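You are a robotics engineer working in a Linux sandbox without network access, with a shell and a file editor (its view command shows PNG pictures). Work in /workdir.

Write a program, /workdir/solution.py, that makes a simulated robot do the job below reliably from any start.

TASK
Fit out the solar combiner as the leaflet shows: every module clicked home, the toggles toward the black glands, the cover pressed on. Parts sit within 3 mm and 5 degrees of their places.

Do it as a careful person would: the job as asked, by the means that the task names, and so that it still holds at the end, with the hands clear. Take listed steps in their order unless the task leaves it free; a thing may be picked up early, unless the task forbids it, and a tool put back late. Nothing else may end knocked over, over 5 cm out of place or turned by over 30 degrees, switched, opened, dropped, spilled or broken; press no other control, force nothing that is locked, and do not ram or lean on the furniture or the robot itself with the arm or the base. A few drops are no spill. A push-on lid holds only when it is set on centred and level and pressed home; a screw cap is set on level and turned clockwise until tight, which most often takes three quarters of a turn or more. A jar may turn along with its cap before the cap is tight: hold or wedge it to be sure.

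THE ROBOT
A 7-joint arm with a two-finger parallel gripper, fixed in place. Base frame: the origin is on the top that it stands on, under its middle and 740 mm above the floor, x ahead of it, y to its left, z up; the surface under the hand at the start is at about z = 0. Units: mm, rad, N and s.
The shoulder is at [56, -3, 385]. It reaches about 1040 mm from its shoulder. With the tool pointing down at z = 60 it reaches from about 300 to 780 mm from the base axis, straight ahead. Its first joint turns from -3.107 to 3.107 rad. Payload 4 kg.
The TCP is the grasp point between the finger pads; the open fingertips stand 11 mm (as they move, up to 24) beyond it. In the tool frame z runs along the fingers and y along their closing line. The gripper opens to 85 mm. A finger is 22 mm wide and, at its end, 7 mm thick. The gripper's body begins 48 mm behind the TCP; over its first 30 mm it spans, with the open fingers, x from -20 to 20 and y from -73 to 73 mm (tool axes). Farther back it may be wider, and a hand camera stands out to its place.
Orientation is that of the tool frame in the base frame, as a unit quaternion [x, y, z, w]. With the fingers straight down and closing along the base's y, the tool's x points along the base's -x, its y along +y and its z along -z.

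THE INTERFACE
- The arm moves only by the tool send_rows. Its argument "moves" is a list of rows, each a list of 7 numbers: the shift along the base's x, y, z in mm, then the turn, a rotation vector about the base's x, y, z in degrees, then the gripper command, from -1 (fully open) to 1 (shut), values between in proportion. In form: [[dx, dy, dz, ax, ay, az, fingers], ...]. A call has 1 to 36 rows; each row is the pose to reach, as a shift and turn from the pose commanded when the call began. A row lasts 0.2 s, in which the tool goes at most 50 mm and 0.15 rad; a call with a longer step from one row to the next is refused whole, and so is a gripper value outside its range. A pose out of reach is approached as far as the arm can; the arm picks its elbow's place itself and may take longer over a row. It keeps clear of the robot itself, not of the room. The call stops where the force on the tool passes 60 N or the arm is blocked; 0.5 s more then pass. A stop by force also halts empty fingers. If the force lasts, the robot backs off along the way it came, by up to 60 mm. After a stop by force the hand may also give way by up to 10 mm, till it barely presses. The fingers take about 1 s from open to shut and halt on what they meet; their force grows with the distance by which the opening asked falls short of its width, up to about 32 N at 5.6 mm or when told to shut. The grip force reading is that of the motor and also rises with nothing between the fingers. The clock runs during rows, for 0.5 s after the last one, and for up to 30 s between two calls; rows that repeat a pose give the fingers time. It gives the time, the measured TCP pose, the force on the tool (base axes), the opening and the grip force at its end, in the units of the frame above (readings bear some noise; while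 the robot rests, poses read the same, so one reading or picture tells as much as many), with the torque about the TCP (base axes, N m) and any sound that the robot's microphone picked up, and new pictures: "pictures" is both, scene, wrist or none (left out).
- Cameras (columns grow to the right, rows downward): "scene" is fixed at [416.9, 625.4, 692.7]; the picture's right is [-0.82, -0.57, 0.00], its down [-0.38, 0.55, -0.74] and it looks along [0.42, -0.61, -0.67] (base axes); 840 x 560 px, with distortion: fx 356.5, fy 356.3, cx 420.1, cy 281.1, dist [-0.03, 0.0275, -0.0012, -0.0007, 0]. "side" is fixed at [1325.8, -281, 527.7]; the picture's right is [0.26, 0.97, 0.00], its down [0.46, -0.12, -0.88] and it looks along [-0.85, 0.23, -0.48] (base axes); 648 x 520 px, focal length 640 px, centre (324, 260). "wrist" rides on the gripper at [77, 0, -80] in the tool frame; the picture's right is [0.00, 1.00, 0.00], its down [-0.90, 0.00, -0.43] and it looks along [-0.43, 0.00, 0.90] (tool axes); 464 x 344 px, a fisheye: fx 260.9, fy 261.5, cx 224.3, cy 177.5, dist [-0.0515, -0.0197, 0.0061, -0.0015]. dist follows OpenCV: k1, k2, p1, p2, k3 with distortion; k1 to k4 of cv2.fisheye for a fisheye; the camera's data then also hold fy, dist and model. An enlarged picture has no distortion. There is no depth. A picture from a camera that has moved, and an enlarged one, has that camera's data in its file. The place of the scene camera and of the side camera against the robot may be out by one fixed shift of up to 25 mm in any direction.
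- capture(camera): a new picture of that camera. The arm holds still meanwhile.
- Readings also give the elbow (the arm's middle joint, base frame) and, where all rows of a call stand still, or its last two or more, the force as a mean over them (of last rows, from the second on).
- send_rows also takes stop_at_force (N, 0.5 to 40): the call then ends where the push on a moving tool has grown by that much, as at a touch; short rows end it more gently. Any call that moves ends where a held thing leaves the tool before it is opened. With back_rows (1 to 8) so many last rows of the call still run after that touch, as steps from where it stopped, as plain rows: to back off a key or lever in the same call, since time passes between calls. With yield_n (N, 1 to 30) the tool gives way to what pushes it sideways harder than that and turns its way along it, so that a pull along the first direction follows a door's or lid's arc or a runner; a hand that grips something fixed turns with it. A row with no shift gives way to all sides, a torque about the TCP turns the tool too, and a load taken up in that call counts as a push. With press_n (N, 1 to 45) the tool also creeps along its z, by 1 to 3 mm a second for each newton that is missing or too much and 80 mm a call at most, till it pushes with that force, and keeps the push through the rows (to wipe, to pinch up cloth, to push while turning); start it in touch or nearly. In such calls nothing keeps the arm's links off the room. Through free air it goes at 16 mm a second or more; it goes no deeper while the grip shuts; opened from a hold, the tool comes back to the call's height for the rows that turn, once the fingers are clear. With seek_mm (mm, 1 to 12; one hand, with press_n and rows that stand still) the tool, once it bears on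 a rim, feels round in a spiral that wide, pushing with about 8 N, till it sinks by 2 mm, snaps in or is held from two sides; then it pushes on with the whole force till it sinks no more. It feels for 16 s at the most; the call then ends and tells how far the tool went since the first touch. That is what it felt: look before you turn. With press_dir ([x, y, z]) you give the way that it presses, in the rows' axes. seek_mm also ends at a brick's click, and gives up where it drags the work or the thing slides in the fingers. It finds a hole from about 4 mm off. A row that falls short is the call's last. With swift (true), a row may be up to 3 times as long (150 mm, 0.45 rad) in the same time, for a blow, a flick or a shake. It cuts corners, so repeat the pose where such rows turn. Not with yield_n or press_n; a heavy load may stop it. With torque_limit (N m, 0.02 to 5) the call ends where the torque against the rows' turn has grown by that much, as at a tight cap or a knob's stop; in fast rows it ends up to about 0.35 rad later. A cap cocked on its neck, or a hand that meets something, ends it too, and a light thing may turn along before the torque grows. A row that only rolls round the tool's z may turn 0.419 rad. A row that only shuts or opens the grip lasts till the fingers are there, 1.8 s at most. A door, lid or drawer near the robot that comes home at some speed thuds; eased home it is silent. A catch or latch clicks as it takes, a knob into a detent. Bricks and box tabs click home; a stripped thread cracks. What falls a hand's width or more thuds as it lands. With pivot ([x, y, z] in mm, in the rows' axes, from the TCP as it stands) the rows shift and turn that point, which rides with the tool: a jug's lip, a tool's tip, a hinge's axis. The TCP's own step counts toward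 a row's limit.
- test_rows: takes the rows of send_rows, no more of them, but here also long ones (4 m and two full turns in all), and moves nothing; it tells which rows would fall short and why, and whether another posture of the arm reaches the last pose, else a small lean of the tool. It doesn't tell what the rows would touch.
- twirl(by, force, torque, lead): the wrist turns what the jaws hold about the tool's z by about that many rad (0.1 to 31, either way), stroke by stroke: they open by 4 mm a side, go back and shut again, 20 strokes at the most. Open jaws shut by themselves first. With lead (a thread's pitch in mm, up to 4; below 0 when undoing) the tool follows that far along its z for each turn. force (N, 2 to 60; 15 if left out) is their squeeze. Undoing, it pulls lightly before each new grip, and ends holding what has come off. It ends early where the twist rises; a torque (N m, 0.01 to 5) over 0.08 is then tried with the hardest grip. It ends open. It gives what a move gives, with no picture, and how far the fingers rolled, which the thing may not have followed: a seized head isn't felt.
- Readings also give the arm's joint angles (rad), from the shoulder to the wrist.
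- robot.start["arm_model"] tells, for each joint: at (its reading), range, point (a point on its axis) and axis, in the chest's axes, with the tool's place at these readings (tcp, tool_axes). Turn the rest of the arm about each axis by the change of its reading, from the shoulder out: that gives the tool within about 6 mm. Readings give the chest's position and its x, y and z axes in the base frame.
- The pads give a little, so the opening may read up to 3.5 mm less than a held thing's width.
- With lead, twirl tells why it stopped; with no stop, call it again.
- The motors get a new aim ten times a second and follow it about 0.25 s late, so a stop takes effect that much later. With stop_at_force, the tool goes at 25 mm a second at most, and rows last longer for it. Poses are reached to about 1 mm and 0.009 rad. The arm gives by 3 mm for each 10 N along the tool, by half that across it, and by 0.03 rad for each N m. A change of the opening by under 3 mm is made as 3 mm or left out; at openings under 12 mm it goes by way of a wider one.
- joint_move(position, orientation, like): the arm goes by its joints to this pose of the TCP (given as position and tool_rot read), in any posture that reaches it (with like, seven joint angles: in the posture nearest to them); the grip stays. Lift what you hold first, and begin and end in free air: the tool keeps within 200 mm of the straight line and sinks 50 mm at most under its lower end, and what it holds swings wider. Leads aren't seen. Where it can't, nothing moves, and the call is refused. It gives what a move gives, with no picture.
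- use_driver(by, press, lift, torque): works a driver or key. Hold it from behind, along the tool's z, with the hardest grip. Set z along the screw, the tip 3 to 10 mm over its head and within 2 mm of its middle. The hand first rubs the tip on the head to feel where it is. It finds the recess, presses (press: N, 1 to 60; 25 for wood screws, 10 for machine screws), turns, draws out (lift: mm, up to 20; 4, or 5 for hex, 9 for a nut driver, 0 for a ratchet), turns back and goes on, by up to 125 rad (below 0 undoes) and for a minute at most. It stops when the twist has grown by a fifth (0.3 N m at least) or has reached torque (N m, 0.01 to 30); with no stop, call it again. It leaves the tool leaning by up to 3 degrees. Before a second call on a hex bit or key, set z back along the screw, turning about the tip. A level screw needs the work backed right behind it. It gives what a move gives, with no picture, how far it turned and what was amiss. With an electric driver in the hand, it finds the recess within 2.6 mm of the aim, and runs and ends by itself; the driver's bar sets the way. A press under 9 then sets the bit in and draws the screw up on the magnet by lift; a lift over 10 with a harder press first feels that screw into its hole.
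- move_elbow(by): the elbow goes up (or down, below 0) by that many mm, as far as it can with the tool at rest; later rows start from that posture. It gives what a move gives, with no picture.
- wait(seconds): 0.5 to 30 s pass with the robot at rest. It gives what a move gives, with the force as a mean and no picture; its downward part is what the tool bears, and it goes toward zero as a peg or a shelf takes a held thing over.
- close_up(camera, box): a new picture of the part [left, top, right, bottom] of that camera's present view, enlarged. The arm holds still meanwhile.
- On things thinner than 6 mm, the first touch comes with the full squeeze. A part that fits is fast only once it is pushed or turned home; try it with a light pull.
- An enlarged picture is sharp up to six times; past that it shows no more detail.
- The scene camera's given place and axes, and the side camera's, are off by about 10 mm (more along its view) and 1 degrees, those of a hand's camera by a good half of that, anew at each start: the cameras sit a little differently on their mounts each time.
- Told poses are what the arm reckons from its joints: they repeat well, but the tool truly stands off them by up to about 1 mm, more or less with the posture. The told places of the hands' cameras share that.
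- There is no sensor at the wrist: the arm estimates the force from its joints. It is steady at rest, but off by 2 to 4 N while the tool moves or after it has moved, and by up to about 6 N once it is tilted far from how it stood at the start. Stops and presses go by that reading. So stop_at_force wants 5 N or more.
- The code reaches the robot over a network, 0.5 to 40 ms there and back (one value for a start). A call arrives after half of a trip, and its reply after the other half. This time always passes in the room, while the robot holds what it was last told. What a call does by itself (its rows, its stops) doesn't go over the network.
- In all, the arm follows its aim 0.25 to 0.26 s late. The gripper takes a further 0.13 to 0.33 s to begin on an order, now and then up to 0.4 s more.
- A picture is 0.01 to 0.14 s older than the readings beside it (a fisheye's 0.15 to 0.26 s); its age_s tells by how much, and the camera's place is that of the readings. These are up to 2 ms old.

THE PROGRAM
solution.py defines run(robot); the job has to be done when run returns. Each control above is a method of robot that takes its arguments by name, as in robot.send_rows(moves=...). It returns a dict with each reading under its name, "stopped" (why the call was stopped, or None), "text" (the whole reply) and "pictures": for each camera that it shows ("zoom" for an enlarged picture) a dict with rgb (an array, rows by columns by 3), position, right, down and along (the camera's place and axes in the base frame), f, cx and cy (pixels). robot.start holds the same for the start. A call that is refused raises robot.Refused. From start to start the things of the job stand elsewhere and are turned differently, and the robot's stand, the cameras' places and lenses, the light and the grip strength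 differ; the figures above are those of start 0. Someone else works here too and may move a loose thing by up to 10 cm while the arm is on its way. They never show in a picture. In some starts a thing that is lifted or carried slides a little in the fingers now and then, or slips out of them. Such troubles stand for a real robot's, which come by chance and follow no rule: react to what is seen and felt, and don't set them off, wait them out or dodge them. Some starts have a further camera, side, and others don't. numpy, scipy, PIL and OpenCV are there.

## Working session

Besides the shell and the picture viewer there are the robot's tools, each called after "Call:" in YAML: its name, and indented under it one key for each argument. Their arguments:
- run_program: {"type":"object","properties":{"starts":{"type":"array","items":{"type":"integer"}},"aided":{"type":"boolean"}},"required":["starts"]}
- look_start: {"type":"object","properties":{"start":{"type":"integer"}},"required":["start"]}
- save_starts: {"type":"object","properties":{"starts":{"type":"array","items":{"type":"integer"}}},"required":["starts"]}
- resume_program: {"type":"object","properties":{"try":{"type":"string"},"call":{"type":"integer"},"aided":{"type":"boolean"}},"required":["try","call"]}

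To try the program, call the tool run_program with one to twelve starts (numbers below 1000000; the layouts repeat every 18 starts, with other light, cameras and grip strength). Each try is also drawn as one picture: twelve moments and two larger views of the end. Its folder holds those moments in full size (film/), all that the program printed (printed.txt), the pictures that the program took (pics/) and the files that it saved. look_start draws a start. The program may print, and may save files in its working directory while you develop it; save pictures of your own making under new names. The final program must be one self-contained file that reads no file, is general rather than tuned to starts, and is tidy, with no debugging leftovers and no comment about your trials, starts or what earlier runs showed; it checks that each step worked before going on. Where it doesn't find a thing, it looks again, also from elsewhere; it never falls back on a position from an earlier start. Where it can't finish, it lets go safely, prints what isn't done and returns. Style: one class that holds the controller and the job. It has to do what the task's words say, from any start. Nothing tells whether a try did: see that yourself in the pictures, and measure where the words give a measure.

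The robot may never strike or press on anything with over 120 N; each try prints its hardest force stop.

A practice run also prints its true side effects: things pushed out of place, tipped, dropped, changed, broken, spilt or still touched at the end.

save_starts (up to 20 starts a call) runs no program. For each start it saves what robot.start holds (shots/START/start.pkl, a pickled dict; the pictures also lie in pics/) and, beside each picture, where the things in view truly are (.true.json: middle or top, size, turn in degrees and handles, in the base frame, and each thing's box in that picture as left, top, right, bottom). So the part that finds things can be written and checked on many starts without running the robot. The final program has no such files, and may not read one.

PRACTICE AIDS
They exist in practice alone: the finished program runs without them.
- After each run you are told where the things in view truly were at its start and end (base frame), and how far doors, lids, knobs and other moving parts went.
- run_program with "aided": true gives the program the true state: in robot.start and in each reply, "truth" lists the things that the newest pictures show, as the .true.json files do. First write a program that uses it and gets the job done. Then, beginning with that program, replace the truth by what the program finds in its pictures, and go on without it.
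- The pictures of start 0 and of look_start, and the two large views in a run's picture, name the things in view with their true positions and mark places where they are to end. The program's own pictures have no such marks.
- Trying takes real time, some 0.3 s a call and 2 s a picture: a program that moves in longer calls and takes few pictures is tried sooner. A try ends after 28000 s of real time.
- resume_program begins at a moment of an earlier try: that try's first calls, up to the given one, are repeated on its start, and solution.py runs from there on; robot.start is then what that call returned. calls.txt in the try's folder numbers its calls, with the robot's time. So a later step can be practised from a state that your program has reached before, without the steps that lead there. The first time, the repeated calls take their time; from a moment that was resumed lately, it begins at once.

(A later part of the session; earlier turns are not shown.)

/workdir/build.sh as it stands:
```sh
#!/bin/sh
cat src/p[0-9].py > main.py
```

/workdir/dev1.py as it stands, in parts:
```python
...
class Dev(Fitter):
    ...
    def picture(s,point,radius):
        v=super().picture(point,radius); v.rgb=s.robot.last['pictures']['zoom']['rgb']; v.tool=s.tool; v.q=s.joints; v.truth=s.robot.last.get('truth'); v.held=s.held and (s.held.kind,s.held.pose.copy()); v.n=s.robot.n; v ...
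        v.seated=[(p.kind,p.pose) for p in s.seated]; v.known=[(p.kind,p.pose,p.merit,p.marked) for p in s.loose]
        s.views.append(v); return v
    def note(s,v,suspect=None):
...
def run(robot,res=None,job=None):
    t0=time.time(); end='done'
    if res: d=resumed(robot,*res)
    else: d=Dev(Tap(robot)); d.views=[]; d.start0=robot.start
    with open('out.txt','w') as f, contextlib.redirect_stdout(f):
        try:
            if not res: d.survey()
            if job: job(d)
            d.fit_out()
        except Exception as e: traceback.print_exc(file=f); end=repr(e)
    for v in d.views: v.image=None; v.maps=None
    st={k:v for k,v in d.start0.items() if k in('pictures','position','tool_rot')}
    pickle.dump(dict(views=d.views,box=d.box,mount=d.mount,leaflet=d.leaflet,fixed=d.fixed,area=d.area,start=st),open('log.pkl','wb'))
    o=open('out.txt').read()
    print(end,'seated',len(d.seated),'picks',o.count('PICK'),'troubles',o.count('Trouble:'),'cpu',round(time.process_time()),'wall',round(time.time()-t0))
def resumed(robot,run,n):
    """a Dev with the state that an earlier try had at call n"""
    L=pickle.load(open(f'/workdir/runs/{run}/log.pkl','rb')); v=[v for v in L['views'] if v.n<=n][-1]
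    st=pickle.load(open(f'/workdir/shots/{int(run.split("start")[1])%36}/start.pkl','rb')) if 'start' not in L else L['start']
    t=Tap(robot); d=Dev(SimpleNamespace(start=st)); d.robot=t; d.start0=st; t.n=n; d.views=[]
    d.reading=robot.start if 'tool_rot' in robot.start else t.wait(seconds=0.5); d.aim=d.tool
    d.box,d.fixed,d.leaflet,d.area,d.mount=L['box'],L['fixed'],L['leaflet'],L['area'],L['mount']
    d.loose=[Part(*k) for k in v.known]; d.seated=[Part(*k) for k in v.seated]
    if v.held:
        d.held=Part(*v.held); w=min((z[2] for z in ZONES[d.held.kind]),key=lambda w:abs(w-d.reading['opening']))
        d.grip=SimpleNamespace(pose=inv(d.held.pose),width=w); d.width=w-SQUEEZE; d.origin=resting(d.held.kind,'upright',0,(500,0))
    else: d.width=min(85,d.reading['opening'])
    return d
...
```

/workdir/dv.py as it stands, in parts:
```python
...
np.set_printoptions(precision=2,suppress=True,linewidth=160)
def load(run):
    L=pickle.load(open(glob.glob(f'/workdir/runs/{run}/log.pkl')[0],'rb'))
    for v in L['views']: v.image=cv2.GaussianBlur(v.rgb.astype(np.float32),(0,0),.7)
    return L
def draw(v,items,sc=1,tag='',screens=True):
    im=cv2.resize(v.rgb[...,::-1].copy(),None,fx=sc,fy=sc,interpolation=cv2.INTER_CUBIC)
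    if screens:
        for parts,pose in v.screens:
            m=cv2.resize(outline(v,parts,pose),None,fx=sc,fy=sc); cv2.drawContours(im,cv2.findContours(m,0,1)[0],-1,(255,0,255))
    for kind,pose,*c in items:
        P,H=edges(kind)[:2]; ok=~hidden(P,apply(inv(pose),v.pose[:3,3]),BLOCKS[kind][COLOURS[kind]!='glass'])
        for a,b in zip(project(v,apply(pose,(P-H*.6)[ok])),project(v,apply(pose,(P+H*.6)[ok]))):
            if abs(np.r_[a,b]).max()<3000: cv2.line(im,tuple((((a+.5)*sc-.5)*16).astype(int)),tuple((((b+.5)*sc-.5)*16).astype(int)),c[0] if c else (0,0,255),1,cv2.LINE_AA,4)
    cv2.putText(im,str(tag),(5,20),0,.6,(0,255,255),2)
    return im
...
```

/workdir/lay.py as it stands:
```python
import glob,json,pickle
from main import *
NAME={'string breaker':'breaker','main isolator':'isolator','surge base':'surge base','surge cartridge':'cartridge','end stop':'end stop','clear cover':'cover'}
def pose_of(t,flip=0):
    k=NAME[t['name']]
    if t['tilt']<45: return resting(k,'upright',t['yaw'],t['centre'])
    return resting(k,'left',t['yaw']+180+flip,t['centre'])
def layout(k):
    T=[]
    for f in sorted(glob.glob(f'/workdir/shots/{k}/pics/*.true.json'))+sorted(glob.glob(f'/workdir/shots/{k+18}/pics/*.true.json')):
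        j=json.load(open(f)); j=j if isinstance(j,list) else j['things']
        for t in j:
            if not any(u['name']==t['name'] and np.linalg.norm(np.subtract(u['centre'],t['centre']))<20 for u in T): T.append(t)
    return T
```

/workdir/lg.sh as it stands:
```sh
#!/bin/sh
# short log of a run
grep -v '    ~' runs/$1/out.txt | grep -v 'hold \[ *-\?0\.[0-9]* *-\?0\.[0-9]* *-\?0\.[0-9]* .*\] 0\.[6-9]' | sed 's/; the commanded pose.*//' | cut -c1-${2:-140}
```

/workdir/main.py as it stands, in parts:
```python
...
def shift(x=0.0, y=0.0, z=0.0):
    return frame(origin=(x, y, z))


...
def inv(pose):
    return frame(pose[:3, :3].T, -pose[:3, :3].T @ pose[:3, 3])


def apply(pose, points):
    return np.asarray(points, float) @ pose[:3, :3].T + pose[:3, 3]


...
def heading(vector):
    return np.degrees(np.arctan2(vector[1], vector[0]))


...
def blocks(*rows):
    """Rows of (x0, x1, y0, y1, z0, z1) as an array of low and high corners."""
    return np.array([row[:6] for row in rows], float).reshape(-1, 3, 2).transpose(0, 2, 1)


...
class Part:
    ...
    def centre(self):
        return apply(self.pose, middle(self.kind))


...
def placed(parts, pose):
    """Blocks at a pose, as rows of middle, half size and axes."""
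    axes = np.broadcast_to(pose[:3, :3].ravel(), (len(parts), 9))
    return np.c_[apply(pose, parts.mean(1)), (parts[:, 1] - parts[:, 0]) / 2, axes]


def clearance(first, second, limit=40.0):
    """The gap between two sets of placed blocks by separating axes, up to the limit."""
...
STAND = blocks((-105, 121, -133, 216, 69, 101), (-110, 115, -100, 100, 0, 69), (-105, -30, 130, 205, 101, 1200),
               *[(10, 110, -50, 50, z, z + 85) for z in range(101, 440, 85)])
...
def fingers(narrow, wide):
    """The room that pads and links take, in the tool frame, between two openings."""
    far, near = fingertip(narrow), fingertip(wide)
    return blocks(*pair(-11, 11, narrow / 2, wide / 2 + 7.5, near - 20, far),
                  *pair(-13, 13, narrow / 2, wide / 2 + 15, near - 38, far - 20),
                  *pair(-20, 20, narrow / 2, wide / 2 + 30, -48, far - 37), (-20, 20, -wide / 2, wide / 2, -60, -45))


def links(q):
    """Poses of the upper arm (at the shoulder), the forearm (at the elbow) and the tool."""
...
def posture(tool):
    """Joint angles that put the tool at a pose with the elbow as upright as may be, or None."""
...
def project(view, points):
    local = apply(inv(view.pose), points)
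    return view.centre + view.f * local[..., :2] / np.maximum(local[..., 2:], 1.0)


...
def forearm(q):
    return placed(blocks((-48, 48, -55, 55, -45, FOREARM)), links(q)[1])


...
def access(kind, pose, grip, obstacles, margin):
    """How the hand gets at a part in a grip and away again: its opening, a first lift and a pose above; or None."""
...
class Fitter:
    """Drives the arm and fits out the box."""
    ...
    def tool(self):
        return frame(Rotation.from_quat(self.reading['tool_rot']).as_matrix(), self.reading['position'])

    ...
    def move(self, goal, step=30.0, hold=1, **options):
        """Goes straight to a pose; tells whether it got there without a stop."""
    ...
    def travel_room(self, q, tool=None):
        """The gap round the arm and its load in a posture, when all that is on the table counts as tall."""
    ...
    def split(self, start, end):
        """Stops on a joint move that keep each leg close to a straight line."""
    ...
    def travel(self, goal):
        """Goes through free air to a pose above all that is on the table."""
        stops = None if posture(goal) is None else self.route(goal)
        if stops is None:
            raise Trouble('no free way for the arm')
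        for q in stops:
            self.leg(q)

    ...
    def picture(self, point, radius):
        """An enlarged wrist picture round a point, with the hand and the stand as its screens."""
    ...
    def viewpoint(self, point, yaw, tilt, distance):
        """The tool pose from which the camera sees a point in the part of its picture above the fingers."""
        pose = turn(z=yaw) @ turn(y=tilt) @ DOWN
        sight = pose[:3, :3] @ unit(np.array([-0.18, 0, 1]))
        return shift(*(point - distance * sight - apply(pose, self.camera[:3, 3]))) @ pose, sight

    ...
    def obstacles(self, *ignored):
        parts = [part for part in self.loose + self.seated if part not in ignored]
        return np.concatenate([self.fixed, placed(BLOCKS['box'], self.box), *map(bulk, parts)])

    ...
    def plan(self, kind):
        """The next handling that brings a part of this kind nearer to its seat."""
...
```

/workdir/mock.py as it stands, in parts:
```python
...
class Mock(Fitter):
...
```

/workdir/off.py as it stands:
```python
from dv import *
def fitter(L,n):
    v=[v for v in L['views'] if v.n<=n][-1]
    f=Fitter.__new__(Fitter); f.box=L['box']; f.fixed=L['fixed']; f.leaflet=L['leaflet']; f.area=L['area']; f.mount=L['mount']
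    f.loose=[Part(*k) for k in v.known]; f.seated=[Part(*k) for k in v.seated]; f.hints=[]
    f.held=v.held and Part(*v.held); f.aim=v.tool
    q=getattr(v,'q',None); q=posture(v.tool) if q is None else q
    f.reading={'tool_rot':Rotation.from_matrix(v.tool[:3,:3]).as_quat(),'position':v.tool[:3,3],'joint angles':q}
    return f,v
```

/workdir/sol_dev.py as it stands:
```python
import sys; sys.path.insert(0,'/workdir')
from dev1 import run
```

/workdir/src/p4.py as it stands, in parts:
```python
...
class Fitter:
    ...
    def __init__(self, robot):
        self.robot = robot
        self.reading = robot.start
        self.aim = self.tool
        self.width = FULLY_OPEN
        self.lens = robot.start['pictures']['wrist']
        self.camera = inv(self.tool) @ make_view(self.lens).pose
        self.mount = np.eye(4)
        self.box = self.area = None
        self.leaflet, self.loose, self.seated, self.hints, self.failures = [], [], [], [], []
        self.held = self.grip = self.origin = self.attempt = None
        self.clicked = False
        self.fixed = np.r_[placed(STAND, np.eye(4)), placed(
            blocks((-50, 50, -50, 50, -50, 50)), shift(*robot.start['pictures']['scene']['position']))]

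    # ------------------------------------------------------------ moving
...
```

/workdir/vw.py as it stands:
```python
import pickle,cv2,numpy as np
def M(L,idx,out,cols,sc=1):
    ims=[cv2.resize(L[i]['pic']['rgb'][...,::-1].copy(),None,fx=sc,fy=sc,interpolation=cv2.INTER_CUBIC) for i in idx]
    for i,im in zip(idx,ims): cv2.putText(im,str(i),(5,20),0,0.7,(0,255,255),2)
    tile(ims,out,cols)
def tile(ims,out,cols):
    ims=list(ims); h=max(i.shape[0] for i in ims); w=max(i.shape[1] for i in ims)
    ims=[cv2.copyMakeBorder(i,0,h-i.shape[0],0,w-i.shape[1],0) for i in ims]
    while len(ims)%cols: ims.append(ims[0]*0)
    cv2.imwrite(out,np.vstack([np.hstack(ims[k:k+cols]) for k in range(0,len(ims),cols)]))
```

```bash
cd /workdir && ls runs/027_start50/pics | head -5; ls runs/027_start50/pics | wc -l; python3 - <<'E'
from dv import *
L=load('027_start50'); v=L['views'][3]; print(v.n, v.rgb.shape)
import os
print([f for f in os.listdir('runs/027_start50/pics') if f.startswith('%03d'%v.n)])
im=cv2.imread('runs/027_start50/pics/%03d_zoom.png'%v.n)[...,::-1]; print(abs(im.astype(int)-v.rgb).max())
E
./lg.sh 027_start50 | head -20; for s in 42 51; do ./lg.sh 027_start$s | grep -B5 -m1 'no free way'; done; ./lg.sh 027_start39 | grep -B12 -A4 -m1 'no way to take'
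```

```text
000_scene.json
000_scene.png
000_side.json
000_side.png
000_wrist.json
44
15 (464, 464, 3)
[]
[39 64s]   note - + break:up(602,485)0.97* break:up(806,416)0.86* break:up(738,390)0.94*
[42 69s]   note - + break:up(632,269)0.96* surge:le(775,225)0.83
[45 76s]   note - + cartr:le(360,167)0.80
[48 81s]   note - + end s:le(536,538)0.89 isola:le(430,526)1.00*
[51 88s]   note - + cover:up(198,343)0.71
[57 96s]   note - + cartr:le(244,554)0.83
[57 96s] PICK break:up(601,485)0.95* w 45 tilt 0
Trouble: no free way for the arm.
[60 106s] PICK break:up(601,485)0.95* w 45 tilt 0
Trouble: no free way for the arm.
[63 110s] PICK break:up(601,485)0.95* w 45 tilt 0
Trouble: no free way for the arm.
[66 113s] PICK break:up(601,485)0.95* w 45 tilt 0
Trouble: no free way for the arm.
[69 116s] PICK break:up(632,269)0.87* w 45 tilt 0
Trouble: no free way for the arm.
[72 120s] PICK break:up(632,269)0.87* w 45 tilt 0
Trouble: no free way for the arm.
[75 123s] PICK break:up(632,269)0.87* w 45 tilt 0
Trouble: no free way for the arm.
[307 547s] PICK surge:up(311,225)0.87 w 80 tilt 0
[322 573s] push_home
[341 602s]   seat [-0.1 -0.1  0.2  0.1  0.1 -0.1] 0.81 [([-0.0, -0.2, 0.8], 0)]
[342 606s] SEATED surge base
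[342 606s] PICK cartr:le(362,588)0.92* w 45 tilt 0
Trouble: no free way for the arm.
[101 190s] push_home
[120 215s]   seat [ 0.2  0.4 -0.  -0.1 -0.  -0. ] 0.91 [([-0.1, 0.4, 0.3], 0)]
[121 218s] SEATED breaker
[121 218s] PICK break:up(461,430)0.99* w 45 tilt 20
[135 244s] put_down upright
Trouble: no free way for the arm.
[388 664s] PICK cartr:le(570,-100)0.91* w 45 tilt 45
[403 693s] put_down upright
REFUSED joint_move it found no way there; nothing moved {'position': [553.66, -98.45, 141.93], 'like': [-0.64, 0.86, -0.4, 2.37, 0.05, -0.77
REFUSED joint_move it found no way there; nothing moved {'position': [526.04, -172.95, 229.46], 'like': [-0.51, 0.45, -0.21, 2.25, -0.57, -0
[409 710s]   hold [-1.1 -0.6 -1.8 -0.1 -0.1  0. ] 0.9 open 45.2
[414 721s]    stop stopped in row 10: the force on the tool changed by as much as was asked
[418 726s]   note - + surge:up(1066,23)0.70 isola:le(1041,-77)0.62
[419 741s] PICK cartr:up(568,-98)0.89* w 45 tilt 0
[434 769s] push_home
[454 797s]   seat [-0.3 -0.  -0.1 -0.1 -0.1  0. ] 0.91 [([0.6, -0.8, 0.9], 0)]
[455 801s] SEATED cartridge
[455 801s] inspect cartr:le(773,130)0.90
Trouble: no way to take a cartridge.
[472 840s] inspect cartr:le(773,130)0.79
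Trouble: no way to take a cartridge.
[489 921s] inspect cartr:le(773,130)0.79
Trouble: no way to take a cartridge.[ WARN:0@0.379] global loadsave.cpp:275 findDecoder imread_('runs/027_start50/pics/015_zoom.png'): can't open/read file: check file path/integrity
Traceback (most recent call last):
  File "<stdin>", line 5, in <module>
TypeError: 'NoneType' object is not subscriptable
```

```bash
cd /workdir && python3 - <<'E'
s=open('dev1.py').read()
s=s.replace("        s.views.append(v); return v","        s.flush(); s.views=[v]; return v\n    def flush(s):\n        with open('log.pkl','ab') as f:\n            for v in s.views: pickle.dump((SimpleNamespace(**{**v.__dict__,'image':None,'maps':None}),dict(box=s.box,mount=s.mount,leaflet=s.leaflet,fixed=s.fixed,area=s.area)),f)\n        s.views=[]")
a=s.index("    for v in d.views: v.image=None"); b=s.index("    o=open('out.txt')")
s=s[:a]+"    d.flush()\n"+s[b:]
s=s.replace("    with open('out.txt','w') as f,","    pickle.dump({k:v for k,v in d.start0.items() if k in('pictures','position','tool_rot')},open('start.pkl','wb'))\n    with open('out.txt','w') as f,")
s=s.replace("L=pickle.load(open(f'/workdir/runs/{run}/log.pkl','rb')); v=","from dv import load; L=load(run,False); v=")
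s=s.replace("    st=pickle.load(open(f'/workdir/shots/{int(run.split(\"start\")[1])%36}/start.pkl','rb')) if 'start' not in L else L['start']","    st=L['start']")
open('dev1.py','w').write(s)
s=open('dv.py').read()
a=s.index('def load'); b=s.index('def draw')
s=s[:a]+'''class Lazy(SimpleNamespace):
    def __getattr__(s,k):
        if k!='image': raise AttributeError(k)
        return cv2.GaussianBlur(s.rgb.astype(np.float32),(0,0),.7)
def load(run,lazy=True):
    f=open(glob.glob(f'/workdir/runs/{run}/log.pkl')[0],'rb'); L=pickle.load(f)
    if isinstance(L,tuple):
        R=[L]
        while True:
            try: R.append(pickle.load(f))
            except Exception: break
        L=dict(R[-1][1],views=[r[0] for r in R],start=pickle.load(open(f.name[:-7]+'start.pkl','rb')))
    L['views']=[Lazy(**{k:x for k,x in v.__dict__.items() if k!='image'}) for v in L['views']]
    return L
'''+s[b:]
open('dv.py','w').write(s)
E
cat why.py mock.py | head -120
```

```text
from off import *
import mock,io,contextlib
def why(kind,pose,grip,obstacles,margin):
    tool = pose @ grip.pose; q = posture(tool)
    if q is None: return 'reach'
    if access(kind,pose,grip,obstacles,margin): return 'OK'
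    above = next(raised(tool, CARRY_HEIGHT + 10),None)
    if above is None: return 'above'
    if clearance(placed(fingers(grip.width, grip.width), tool), TABLE) < 0: return 'ftable'
    standoff, lifted = tool @ shift(z=-STANDOFF), shift(z=LIFT) @ tool
    way = [tool, (tool + standoff) / 2, standoff, (standoff + above) / 2, lifted, (lifted + above) / 2]
    for i,stop in enumerate(way + [above]):
        there = posture(stop)
        if there is None: return f'reach{i}'
        if abs(there - q).max() > 1.0: return f'jump{i}'
        for n,b in (('hand',placed(HAND_BODY, stop)),('fore',forearm(there))):
            if clearance(b,obstacles) < margin + 4: return f'{n}{i}@{int(np.argmin([clearance(b,o[None]) for o in obstacles]))}'
            if clearance(b, TABLE) < 5 + margin / 4: return f'{n}table{i}'
    if clearance(placed(BLOCKS[kind], way[-1] @ inv(grip.pose)), obstacles) < 0: return 'part'
    return 'OK' if access(kind,pose,grip,obstacles,margin) else 'fingers'
def report(f,kind):
    for p in f.loose:
        if p.kind!=kind: continue
        rest=rest_of(p.pose); ob=f.obstacles(p); print(kind,rest,p.centre,'r',np.hypot(p.centre[0]-60,p.centre[1]),'hx',heading(p.pose[:3,0]),'hz',heading(p.pose[:3,2]),'box',apply(inv(f.box),p.centre),len(f.fixed))
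        spots=f.free_spots(kind,f.obstacles()); print(' spots',spots)
        for nr in better_rests(rest)+[rest]:
            G=carrying_grips(kind,rest,nr); W=[why(kind,p.pose,g,ob,1) for g in G]
            print(' ',nr,dict(Counter(W)))
            ok=[g for g,w in zip(G,W) if w=='OK']
            if ok: print('    stages',[(g.width,len(list(stages(kind,g,nr,spots,ob,posture(p.pose@g.pose),8))),f.good_stage(kind,g,nr,spots,ob,posture(p.pose@g.pose),8) is not None) for g in ok[:6]])
if __name__=='__main__':
    import sys
    if '_' in sys.argv[1]:
        f,v=fitter(load(sys.argv[1]),int(sys.argv[2])); f.failures=[]; report(f,sys.argv[3])
    else:
        seed=int(sys.argv[1])
        for k in map(int,sys.argv[3:]):
            m=mock.Mock(k,np.random.default_rng(seed*100+k),float(sys.argv[2]))
            with contextlib.redirect_stdout(io.StringIO()):
                try: m.fit_out()
                except Trouble: pass
            print('==',k); report(m,SEATS[len(m.seated)][0])
"""Planner test without pictures or physics: python3 mock.py seed [layouts]"""
from lay import *
import sys,time,io,contextlib,traceback
B=pickle.load(open('/workdir/boxes.pkl','rb'))
class Mock(Fitter):
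    def __init__(s,k,rng,drop):
        T=layout(k); s.box=shift(*B[k][:2,3])@turn(z=45*round(heading(B[k][:3,0])/45)); s.rng=rng; s.drop=drop; s.log=[]
        s.loose=[Part(NAME[t['name']],pose_of(t,180*rng.integers(2)),1,True,True) for t in T if t['name'] in NAME]
        s.seated,s.hints,s.failures,s.leaflet=[],[],[],[]; s.held=s.attempt=None; s.width=85
        s.fixed=placed(STAND,np.eye(4))
        for lf in [t for t in T if t['name']=='leaflet']:
            foot=shift(*lf['centre'][:2],0)@turn(z=lf['yaw'])
            if foot[:3,1]@s.box[:3,1]<0: foot=foot@turn(z=180)
            foot=foot@shift(y=-96); wall=apply(inv(s.box)@foot,[(-210,195,0),(210,195,0)])[:,1].max()
            s.fixed=np.r_[s.fixed,placed(blocks((-220,220,-8,150,-20,330)),foot@turn(x=-33)),placed(blocks((-2000,2000,wall,wall+500,0,2000)),s.box)]
        fp=[apply(p.pose,corners(BLOCKS[p.kind])) for p in s.loose+[Part('box',s.box)]]
        P=apply(inv(s.box),np.concatenate(fp).reshape(-1,3))[:,:2]; s.area=np.array([P.min(0),P.max(0)])
        s.reading={'opening':85,'grasp_force':0,'ft_force':[0,0,0],'stopped':None}
        s.at(shift(*s.box[:2,3],330)@turn(z=180)@DOWN); s.n=len(s.loose); s.legs=0
    def at(s,p,q=None):
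        q=posture(p) if q is None else q
        if q is None: s.log.append('?reach'); q=s.joints
        s.aim=p; s.reading.update({'position':p[:3,3],'tool_rot':Rotation.from_matrix(p[:3,:3]).as_quat(),'joint angles':q})
    def move(s,g,*a,**k): s.at(g); s.clicked=True; return True
    def leg(s,q): s.at(links(q)[2],q); s.legs+=1
    def set_fingers(s,w): s.width=min(w,85); s.reading['opening']=w+SQUEEZE
    def picture(s,*a): pass
    def note(s,v): pass
    def search(s,**k): s.hints=[]
    def inspect(s,p): pass
    def holding(s): return True
    def check_hold(s,**k): pass
    def check_seat(s): pass
    def press(s,b): pass
    def pick(s,p,g):
        s.log.append(p.kind[0].upper() if p.kind!='cover' else 'V'); super().pick(p,g)
        if s.rng.random()<s.drop and p.kind!='cover':
            for _ in range(200):
                c=apply(s.origin,middle(p.kind))+s.rng.normal(0,30,3); P=resting(p.kind,s.rng.choice(RESTS_TO_TRY[p.kind]),s.rng.uniform(0,360),c)
                if clearance(placed(BLOCKS[p.kind],P),s.obstacles())>0: break
            s.loose.append(Part(p.kind,P,1,True,True)); s.held=None; s.log.append('~'+rest_of(P)[0]); raise Trouble('drop')
    def put_down(s,rest): super().put_down(rest); s.log.append(rest_of(s.loose[-1].pose)[0])
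    def push_home(s): super().push_home(); s.log.append(' ')
if __name__=='__main__':
  seed=int(sys.argv[1]); drop=float(sys.argv[2])
  for k in map(int,sys.argv[3:]) if sys.argv[3:] else range(18):
    m=Mock(k,np.random.default_rng(seed*100+k),drop); t0=time.time(); o=io.StringIO(); end='ok'
    with contextlib.redirect_stdout(o):
        try: m.fit_out()
        except Trouble as e: end='FAIL '+str(e)
        except Exception: end=traceback.format_exc()
    tr=Counter(l[9:] for l in o.getvalue().splitlines() if 'drop' not in l)
    print(k,m.n,end,''.join(m.log),dict(tr) or '',round(time.time()-t0),flush=True)
```

```bash
cd /workdir && cat > t17.py <<'E'
from off import *
L=load('027_start50'); f,v=fitter(L,60)
print('box',f.box[:3,3],heading(f.box[:3,0])); print('fixed',f.fixed[-3:,:6]); print('leaflet',L['leaflet'][0][1][:3,3],heading(L['leaflet'][0][1][:3,0]))
print([t for v in L['views'] for t in v.truth if t['name']=='leaflet'][:1])
for n in (57,):
  f,v=fitter(L,n); print('q',f.joints,'room',f.travel_room(f.joints),v.tool[:3,3])
  f.failures=[]; p=f.plan('breaker'); way=access('breaker',p.part.pose,p.grip,f.obstacles(p.part),3); q=posture(way.above); print('goal q',q,f.travel_room(q),way.above[:3,3])
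  print([round(f.travel_room(x)) for x in np.linspace(f.joints,q,12)])
  for k,o in enumerate(f.fixed): print(k,[round(clearance(np.r_[forearm(x),placed(np.r_[HAND_BODY, fingers(0, 85)],links(x)[2])],o[None])) for x in np.linspace(f.joints,q,8)])
E
python3 t17.py
```

```text
box [480.49 345.29  -0.42] 179.96730349116172
fixed [[ 389.2   485.7   683.6    50.     50.     50.  ]
 [ 485.35  -73.02   92.32  220.     79.    175.  ]
 [ 479.74 -381.63  999.38 2000.    250.   1000.  ]]
leaflet [480.41  70.86   1.  ] -178.0326965088383
[{'name': 'leaflet', 'centre': [489.0, -25.0, 133.0], 'size': [420.0, 193.0, 265.0], 'yaw': -179.0, 'tilt': 0, 'foot_top_z': [0.0, 265.0]}]
q [ 1.1   0.4  -0.04  1.63 -0.18  1.07  1.39] room 35.33307150030317 [207.5 437.1 328. ]
goal q [ 0.73  1.19  0.    0.56 -0.    1.4   2.34] 40.0 [579.41 468.56 178.86]
[35, -1, -32, -33, -33, -28, -21, -7, 10, 29, 40, 40]
0 [40, 40, 40, 40, 40, 40, 40, 40]
1 [40, 40, 40, 40, 40, 40, 40, 40]
2 [40, 40, 40, 40, 40, 40, 40, 40]
3 [40, 40, 40, 40, 40, 40, 40, 40]
4 [40, 40, 40, 40, 40, 40, 40, 40]
5 [40, 40, 40, 40, 40, 40, 40, 40]
6 [40, 40, 40, 40, 40, 40, 40, 40]
7 [35, -20, -33, -30, -18, 7, 38, 40]
8 [40, 40, 40, 40, 40, 40, 40, 40]
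9 [40, 40, 40, 40, 40, 40, 40, 40]
```

```bash
cd /workdir && cat > solution.py <<'E'
import sys; sys.path.insert(0,'/workdir')
from main import *
def run(robot):
    f=Fitter(robot); f.move(shift(z=max(0, 390 - f.aim[2, 3])) @ f.aim)
    for cam in ('scene','side'):
        if cam not in robot.start['pictures']: continue
        P=np.array(robot.start['pictures'][cam]['position']); print(cam,P)
        best=[]
        for yaw,tilt,d in itertools.product(range(0,360,15),(-120,-105,-90,-75,-60,60,75,90),(300,400,600,800)):
            pose,line=f.viewpoint(P,yaw,tilt,d); q=posture(pose)
            if q is not None and pose[2,3]>400 and f.travel_room(q)>30 and pose[0,3]>150: best.append((abs(q-f.joints).sum()+d/200,pose))
        for _,pose in sorted(best,key=lambda b:b[0])[:6]:
            try: f.travel(pose); break
            except Trouble as t: print(t)
        v=f.picture(P,250); im=v.image[...,::-1].astype(np.uint8).copy(); cv2.circle(im,tuple(project(v,P).astype(int)),40,(0,0,255)); cv2.imwrite(f'cam_{cam}.png',im); print(v.pose[:3,3])
E
```

```text
(no output)
```

Call:
run_program:
  starts: [50,42]
  aided: true

```text
start 50: the program ran to its end; ended at 7 s after 6 calls; force stops 0; side effects: none; picture: runs/028_start50/film.png
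truly, at the start (base frame, mm): string breaker middle [601.0, 485.0, 36.0], turned 176.0 degrees; string breaker middle [631.0, 269.0, 36.0], turned 146.0 degrees; string breaker middle [737.0, 390.0, 36.0], turned -169.0 degrees; string breaker middle [806.0, 416.0, 36.0], turned 143.0 degrees; main isolator middle [429.0, 525.0, 18.0], turned 56.0 degrees; surge base middle [774.0, 224.0, 18.0], turned -53.0 degrees; surge cartridge middle [358.0, 167.0, 9.0], turned 42.0 degrees; surge cartridge middle [244.0, 553.0, 9.0], turned 147.0 degrees; end stop middle [536.0, 538.0, 5.0], turned 59.0 degrees; clear cover middle [196.0, 343.0, 39.0], turned 3.0 degrees
truly, at the end (base frame, mm): string breaker middle [601.0, 485.0, 36.0], turned 176.0 degrees; string breaker middle [631.0, 269.0, 36.0], turned 146.0 degrees; string breaker middle [737.0, 390.0, 36.0], turned -169.0 degrees; string breaker middle [806.0, 416.0, 36.0], turned 143.0 degrees; main isolator middle [429.0, 525.0, 18.0], turned 56.0 degrees; surge base middle [774.0, 224.0, 18.0], turned -53.0 degrees; surge cartridge middle [358.0, 167.0, 9.0], turned 42.0 degrees; surge cartridge middle [244.0, 553.0, 9.0], turned 147.0 degrees; end stop middle [536.0, 538.0, 5.0], turned 59.0 degrees; clear cover middle [196.0, 343.0, 39.0], turned 3.0 degrees
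scene [389.2 485.7 683.6]
[274.6 286.6 876.6]
side [-449.7 1220.   454.8]
[274.6 286.6 876.6]

start 42: the program ran to its end; ended at 10 s after 7 calls; force stops 0; side effects: none; picture: runs/028_start42/film.png
truly, at the start (base frame, mm): string breaker middle [321.0, 310.0, 36.0], turned 110.0 degrees; string breaker middle [196.0, 301.0, 36.0], turned 107.0 degrees; string breaker middle [263.0, 246.0, 36.0], turned 75.0 degrees; string breaker middle [246.0, 185.0, 36.0], turned 93.0 degrees; main isolator middle [-1.0, 471.0, 18.0], turned -71.0 degrees; surge base middle [103.0, 353.0, 18.0], turned -160.0 degrees; surge cartridge middle [362.0, 587.0, 9.0], turned -41.0 degrees; surge cartridge middle [363.0, 435.0, 9.0], turned 167.0 degrees; end stop middle [244.0, 780.0, 5.0], turned -15.0 degrees; clear cover middle [80.0, 744.0, 39.0], turned 56.0 degrees; leaflet middle [-198.0, 471.0, 133.0], turned 90.0 degrees
truly, at the end (base frame, mm): string breaker middle [321.0, 310.0, 36.0], turned 110.0 degrees; string breaker middle [196.0, 301.0, 36.0], turned 107.0 degrees; string breaker middle [263.0, 246.0, 36.0], turned 75.0 degrees; string breaker middle [246.0, 185.0, 36.0], turned 93.0 degrees; main isolator middle [-1.0, 471.0, 18.0], turned -71.0 degrees; surge base middle [103.0, 353.0, 18.0], turned -160.0 degrees; surge cartridge middle [362.0, 587.0, 9.0], turned -41.0 degrees; surge cartridge middle [363.0, 435.0, 9.0], turned 167.0 degrees; end stop middle [244.0, 780.0, 5.0], turned -15.0 degrees; clear cover middle [80.0, 744.0, 39.0], turned 56.0 degrees
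scene [214.2 639.5 521.2]
[328.9 440.3 714.4]
side [ 338.3 1336.7  364. ]
[542.4 575.9 505.1]
```

```bash
cd /workdir && python3 -c "
import cv2,numpy as np
ims=[cv2.imread(f'runs/028_start{s}/cam_{c}.png') for s,c in ((50,'scene'),(42,'scene'),(42,'side'))]
cv2.imwrite('v/a.png',np.hstack([cv2.resize(i,(464,464)) for i in ims]))
import pickle
for s in range(0,36): 
    d=pickle.load(open(f'shots/{s}/start.pkl','rb')); print(s,np.round(d['pictures']['scene']['position']),end='; ')
"
```

```text
0 [417. 625. 693.]; 1 [399. 476. 687.]; 2 [408. 629. 687.]; 3 [423. 485. 690.]; 4 [ 405. -480.  685.]; 5 [ 406. -490.  681.]; 6 [376. 641. 528.]; 7 [409. 470. 694.]; 8 [ 69. 475. 695.]; 9 [221. 620. 533.]; 10 [414. 623. 533.]; 11 [ 68. 473. 696.]; 12 [232. 490. 683.]; 13 [419. 475. 535.]; 14 [393. 636. 683.]; 15 [412. 485. 684.]; 16 [  70. -626.  694.]; 17 [236. 482. 687.]; 18 [245. 484. 533.]; 19 [406. 638. 682.]; 20 [241. 485. 528.]; 21 [  54. -620.  693.]; 22 [ 410. -478.  688.]; 23 [ 403. -621.  532.]; 24 [383. 508. 524.]; 25 [ 64. 615. 547.]; 26 [236. 620. 698.]; 27 [392. 629. 526.]; 28 [ 230. -472.  533.]; 29 [ 66. 476. 692.]; 30 [399. 487. 682.]; 31 [ 61. 624. 691.]; 32 [ 73. 646. 687.]; 33 [397. 498. 680.]; 34 [  52. -620.  692.]; 35 [410. 626. 689.]; 
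```

View /workdir/v/a.png

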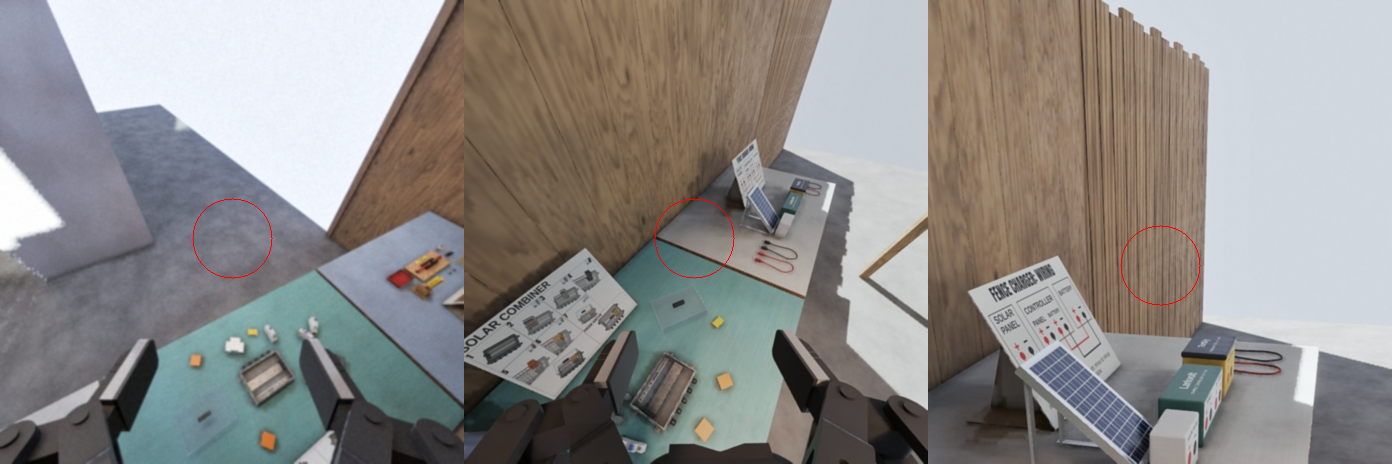

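```bash
cd /workdir && cp sol_dev.py solution.py && python3 - <<'E'
s=open('src/p4.py').read()
s=s.replace('''        self.fixed = np.r_[placed(STAND, np.eye(4)), placed(
            blocks((-50, 50, -50, 50, -50, 50)), shift(*robot.start['pictures']['scene']['position']))]
''','''        self.fixed = placed(STAND, np.eye(4))
''')
open('src/p4.py','w').write(s)
E
./build.sh; python3 - <<'E'
from mock import *
P=[]
for k in range(18):
    m=Mock(k,np.random.default_rng(0),0); P+=[apply(inv(m.box),p.centre) for p in m.loose]
    if k==3: print('box3',m.box[:3,3],heading(m.box[:3,0]),apply(inv(m.box),[[1066,23,0],[1041,-77,0],[773,130,0]]),[(p.kind,p.centre.round()) for p in m.loose if p.kind=='cartridge'])
P=np.array(P); print(P.min(0),P.max(0))
E
for s in 36 41 44 45 47 52; do echo == $s; ./lg.sh 027_start$s 170 | grep -B3 -A4 -e Trouble | grep -v -e REFUSED -e '^--' -e push_home -e ' seat ' | cut -c1-130; done | head -150
```

```text
box3 [459.01074613 109.08179839   0.        ] 45.0 [[ 368.33719414 -490.0752409     0.        ]
 [ 279.94884649 -543.10824949    0.        ]
 [ 236.81533284 -207.23252842    0.        ]] [('cartridge', array([325., 186.,   9.])), ('cartridge', array([774., 130.,   9.]))]
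[-426.9011979  -245.58916588    4.5       ] [367.31119292 224.98875814  38.5       ]
== 36
[238 376s]    stop stopped in row 10: the force on the tool changed by as much as was asked
[243 383s] PICK isola:le(694,116)0.79* w 45 tilt 45
[251 398s]   note - isola:le(694,115)0.97* + isola:le(718,71)1.03*
Trouble: the isolator is not where it was.
[254 405s] PICK isola:le(718,71)1.03* w 45 tilt 45
[268 427s] put_down upright
[278 451s]    stop stopped in row 10: the force on the tool changed by as much as was asked
[446 854s]    stop stopped in row 10: the force on the tool changed by as much as was asked
[451 864s] PICK cartr:up(623,-266)0.77* w 45 tilt 0
Trouble: the hand did not get through (stopped in row 2: the force on the tool changed by as much as was asked
[517 960s] put_down upright
[525 974s]    stop stopped in row 10: the force on the tool changed by as much as was asked
[530 984s] PICK cartr:up(623,-265)1.04* w 45 tilt 0
[609 1134s]   hold [-1.6 -0.1 -2.4  0.  -1.6  0. ] 0.91 open 44.8
[658 1202s]   hold [ 1.9  0.1  1.4  0.  -1.8  0. ] 0.78 open 44.8
Trouble: the cartridge did not click home.
[699 1264s] put_down upright
[712 1363s] PICK cartr:up(665,117)1.04* w 45 tilt 0
[822 1562s]   hold [ 0.2  0.5 -1.2  0.  -0.   0. ] 0.72 open 44.8
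[828 1573s]   hold [  0.1   0.3 -13.5   0.   -0.1   0. ] 0.41 open 44.8
Trouble: the end stop has moved in the fingers.
[833 1582s]   hold [ -5.    0.1 -19.2   0.   -0.2  -0. ] 0.5 open 44.8
[833 1582s] put_down upright
[836 1587s]   hold [0. 0. 0. 0. 0. 0.] 0.21 open 44.8
[840 1594s]   hold [0. 0. 0. 0. 0. 0.] 0.22 open 44.8
== 41
[216 340s] SEATED breaker
[216 340s] PICK isola:le(527,-452)1.03* w 45 tilt 0
[223 350s]   note - isola:le(527,-451)1.04* + isola:le(487,-490)1.00*
Trouble: the isolator is not where it was.
[226 356s] PICK isola:le(487,-490)1.00* w 45 tilt 5
[240 376s] put_down left
   HEARD joint_move thud
Trouble: the arm did not get there (the held thing left the tool
[247 386s]   note - + isola:le(713,-208)1.10*
[247 386s] PICK isola:le(713,-208)1.10* w 45 tilt 45
== 44
[124 209s] SEATED breaker
[124 209s] PICK break:up(689,-243)1.05* w 45 tilt 0
[135 233s]    stop stopped in row 2: the held thing left the tool
Trouble: the hand did not get through (stopped in row 2: the held thing left the tool
[141 242s]   note - + break:up(693,-224)0.99*
[141 242s] PICK break:up(693,-224)0.99* w 45 tilt 0
[161 276s]   hold [ 0.3  0.1 -5.4  0.1  0.  -0. ] 0.81 open 44.8
Trouble: the breaker has moved in the fingers.
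[166 283s] put_down upright
   HEARD joint_move thud
Trouble: the arm did not get there (the held thing left the tool
[173 293s]   note - + break:up(652,-158)0.97*
[173 293s] PICK break:up(652,-158)0.97* w 45 tilt 0
[329 572s] inspect surge:le(549,-374)0.83
[332 577s] PICK surge:le(549,-374)0.84 w 80 tilt 0
[346 603s] put_down left
Trouble: the arm did not get there (the held thing left the tool
[353 617s]   note - + surge:le(556,-378)0.82
[353 617s] inspect surge:le(556,-378)0.82
[356 622s] PICK surge:le(556,-377)0.85 w 80 tilt 25
[367 646s]    stop stopped in row 2: the held thing left the tool
Trouble: the hand did not get through (stopped in row 2: the held thing left the tool
[373 655s]   note - + surge:le(556,-379)0.85
[373 655s] inspect surge:le(556,-379)0.85
[376 660s] PICK surge:le(556,-379)0.87 w 80 tilt 25
[390 688s]   hold [-19.    0.4   0.    0.1   0.1   0. ] 0.88 open 79.9
== 45
[396 707s] put_down upright
   HEARD joint_move thud, thud
Trouble: the arm did not get there (the held thing left the tool
[404 727s]   note - + cartr:le(271,268)1.00*
[404 727s] PICK cartr:le(271,268)1.00* w 45 tilt 45
[419 781s] put_down upright
[428 832s]    stop stopped in row 10: the force on the tool changed by as much as was asked
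[599 1155s] inspect cover:up(261,174)0.90
[602 1158s] PICK cover:up(261,174)0.89 w 14 tilt 0
[614 1179s]    stop stopped in row 2: the held thing left the tool
Trouble: the hand did not get through (stopped in row 2: the held thing left the tool
[620 1186s]   note - + cover:up(261,172)0.85
[620 1186s] inspect cover:up(261,172)0.85
[623 1189s] PICK cover:up(263,172)0.79 w 14 tilt 0
[635 1213s]    stop stopped in row 4: the held thing left the tool
Trouble: the hand did not get through (stopped in row 4: the held thing left the tool
[641 1220s]   note - + cover:up(261,172)0.88
[641 1220s] inspect cover:up(261,172)0.88
[644 1223s] PICK cover:up(261,172)0.88 w 14 tilt 0
== 47
[309 573s] PICK surge:le(670,-122)0.85 w 80 tilt 0
[323 605s] put_down left
[327 613s]    stop stopped in row 2: the held thing left the tool
Trouble: the hand did not get through (stopped in row 2: the held thing left the tool
[333 621s]   note - + surge:le(738,-3)0.80
[333 621s] inspect surge:le(738,-3)0.80
[336 628s] PICK surge:le(738,-3)0.82 w 80 tilt 45
[350 656s] put_down upright
   HEARD joint_move thud
Trouble: the arm did not get there (the held thing left the tool
[358 670s]   note - + surge:ov(671,-41)0.72
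[358 670s] inspect surge:ov(671,-41)0.72
[361 674s] PICK surge:ov(672,-40)0.64 w 35.6 tilt 35
[375 701s] put_down front
[422 867s] PICK surge:up(741,63)0.82 w 80 tilt 0
[430 880s]   note - surge:up(741,62)0.77 +
[430 880s]   UNSEEN surge base [669.0, 119.0, 22.0] box [-189. -174.   22.] tilt 0 [0.0, 44.0]
Trouble: the surge base is not where it was.
[436 891s]   note - + surge:up(668,119)0.75
[436 891s] inspect surge:up(668,119)0.75
[439 894s] PICK surge:up(668,118)0.78 w 80 tilt 0
== 52
[121 184s] PICK break:up(398,-145)0.85* w 45 tilt 0
   HEARD joint_move thud
Trouble: the arm did not get there (the held thing left the tool
[142 215s]   note - + break:up(434,-62)1.07*
[142 215s] PICK break:up(434,-62)1.07* w 45 tilt 0
[409 728s] PICK cartr:up(558,-148)1.04* w 45 tilt 0
[424 754s]   hold [-0.2  0.5 -4.  -0.   0.   0. ] 0.81 open 44.8
Trouble: the cartridge has moved in the fingers.
[432 766s] put_down upright
[445 857s] PICK cartr:up(559,-147)0.99* w 45 tilt 0
[509 983s]    stop stopped in row 9: the force on the tool changed by as much as was asked
[514 993s] PICK cartr:up(560,-146)0.85* w 45 tilt 0
[526 1013s]    stop stopped in row 3: the held thing left the tool
Trouble: the hand did not get through (stopped in row 3: the held thing left the tool
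[532 1021s]   note - + cartr:up(595,-168)1.03*
[532 1021s] PICK cartr:up(595,-168)1.03* w 45 tilt 0
[662 1256s] inspect cover:up(634,357)0.77
[665 1261s] PICK cover:up(635,357)0.71 w 14 tilt 0
[676 1284s]    stop stopped in row 2: the held thing left the tool
Trouble: the hand did not get through (stopped in row 2: the held thing left the tool
[682 1295s]   note - + cover:up(633,356)0.76
[682 1295s] inspect cover:up(633,356)0.76
```

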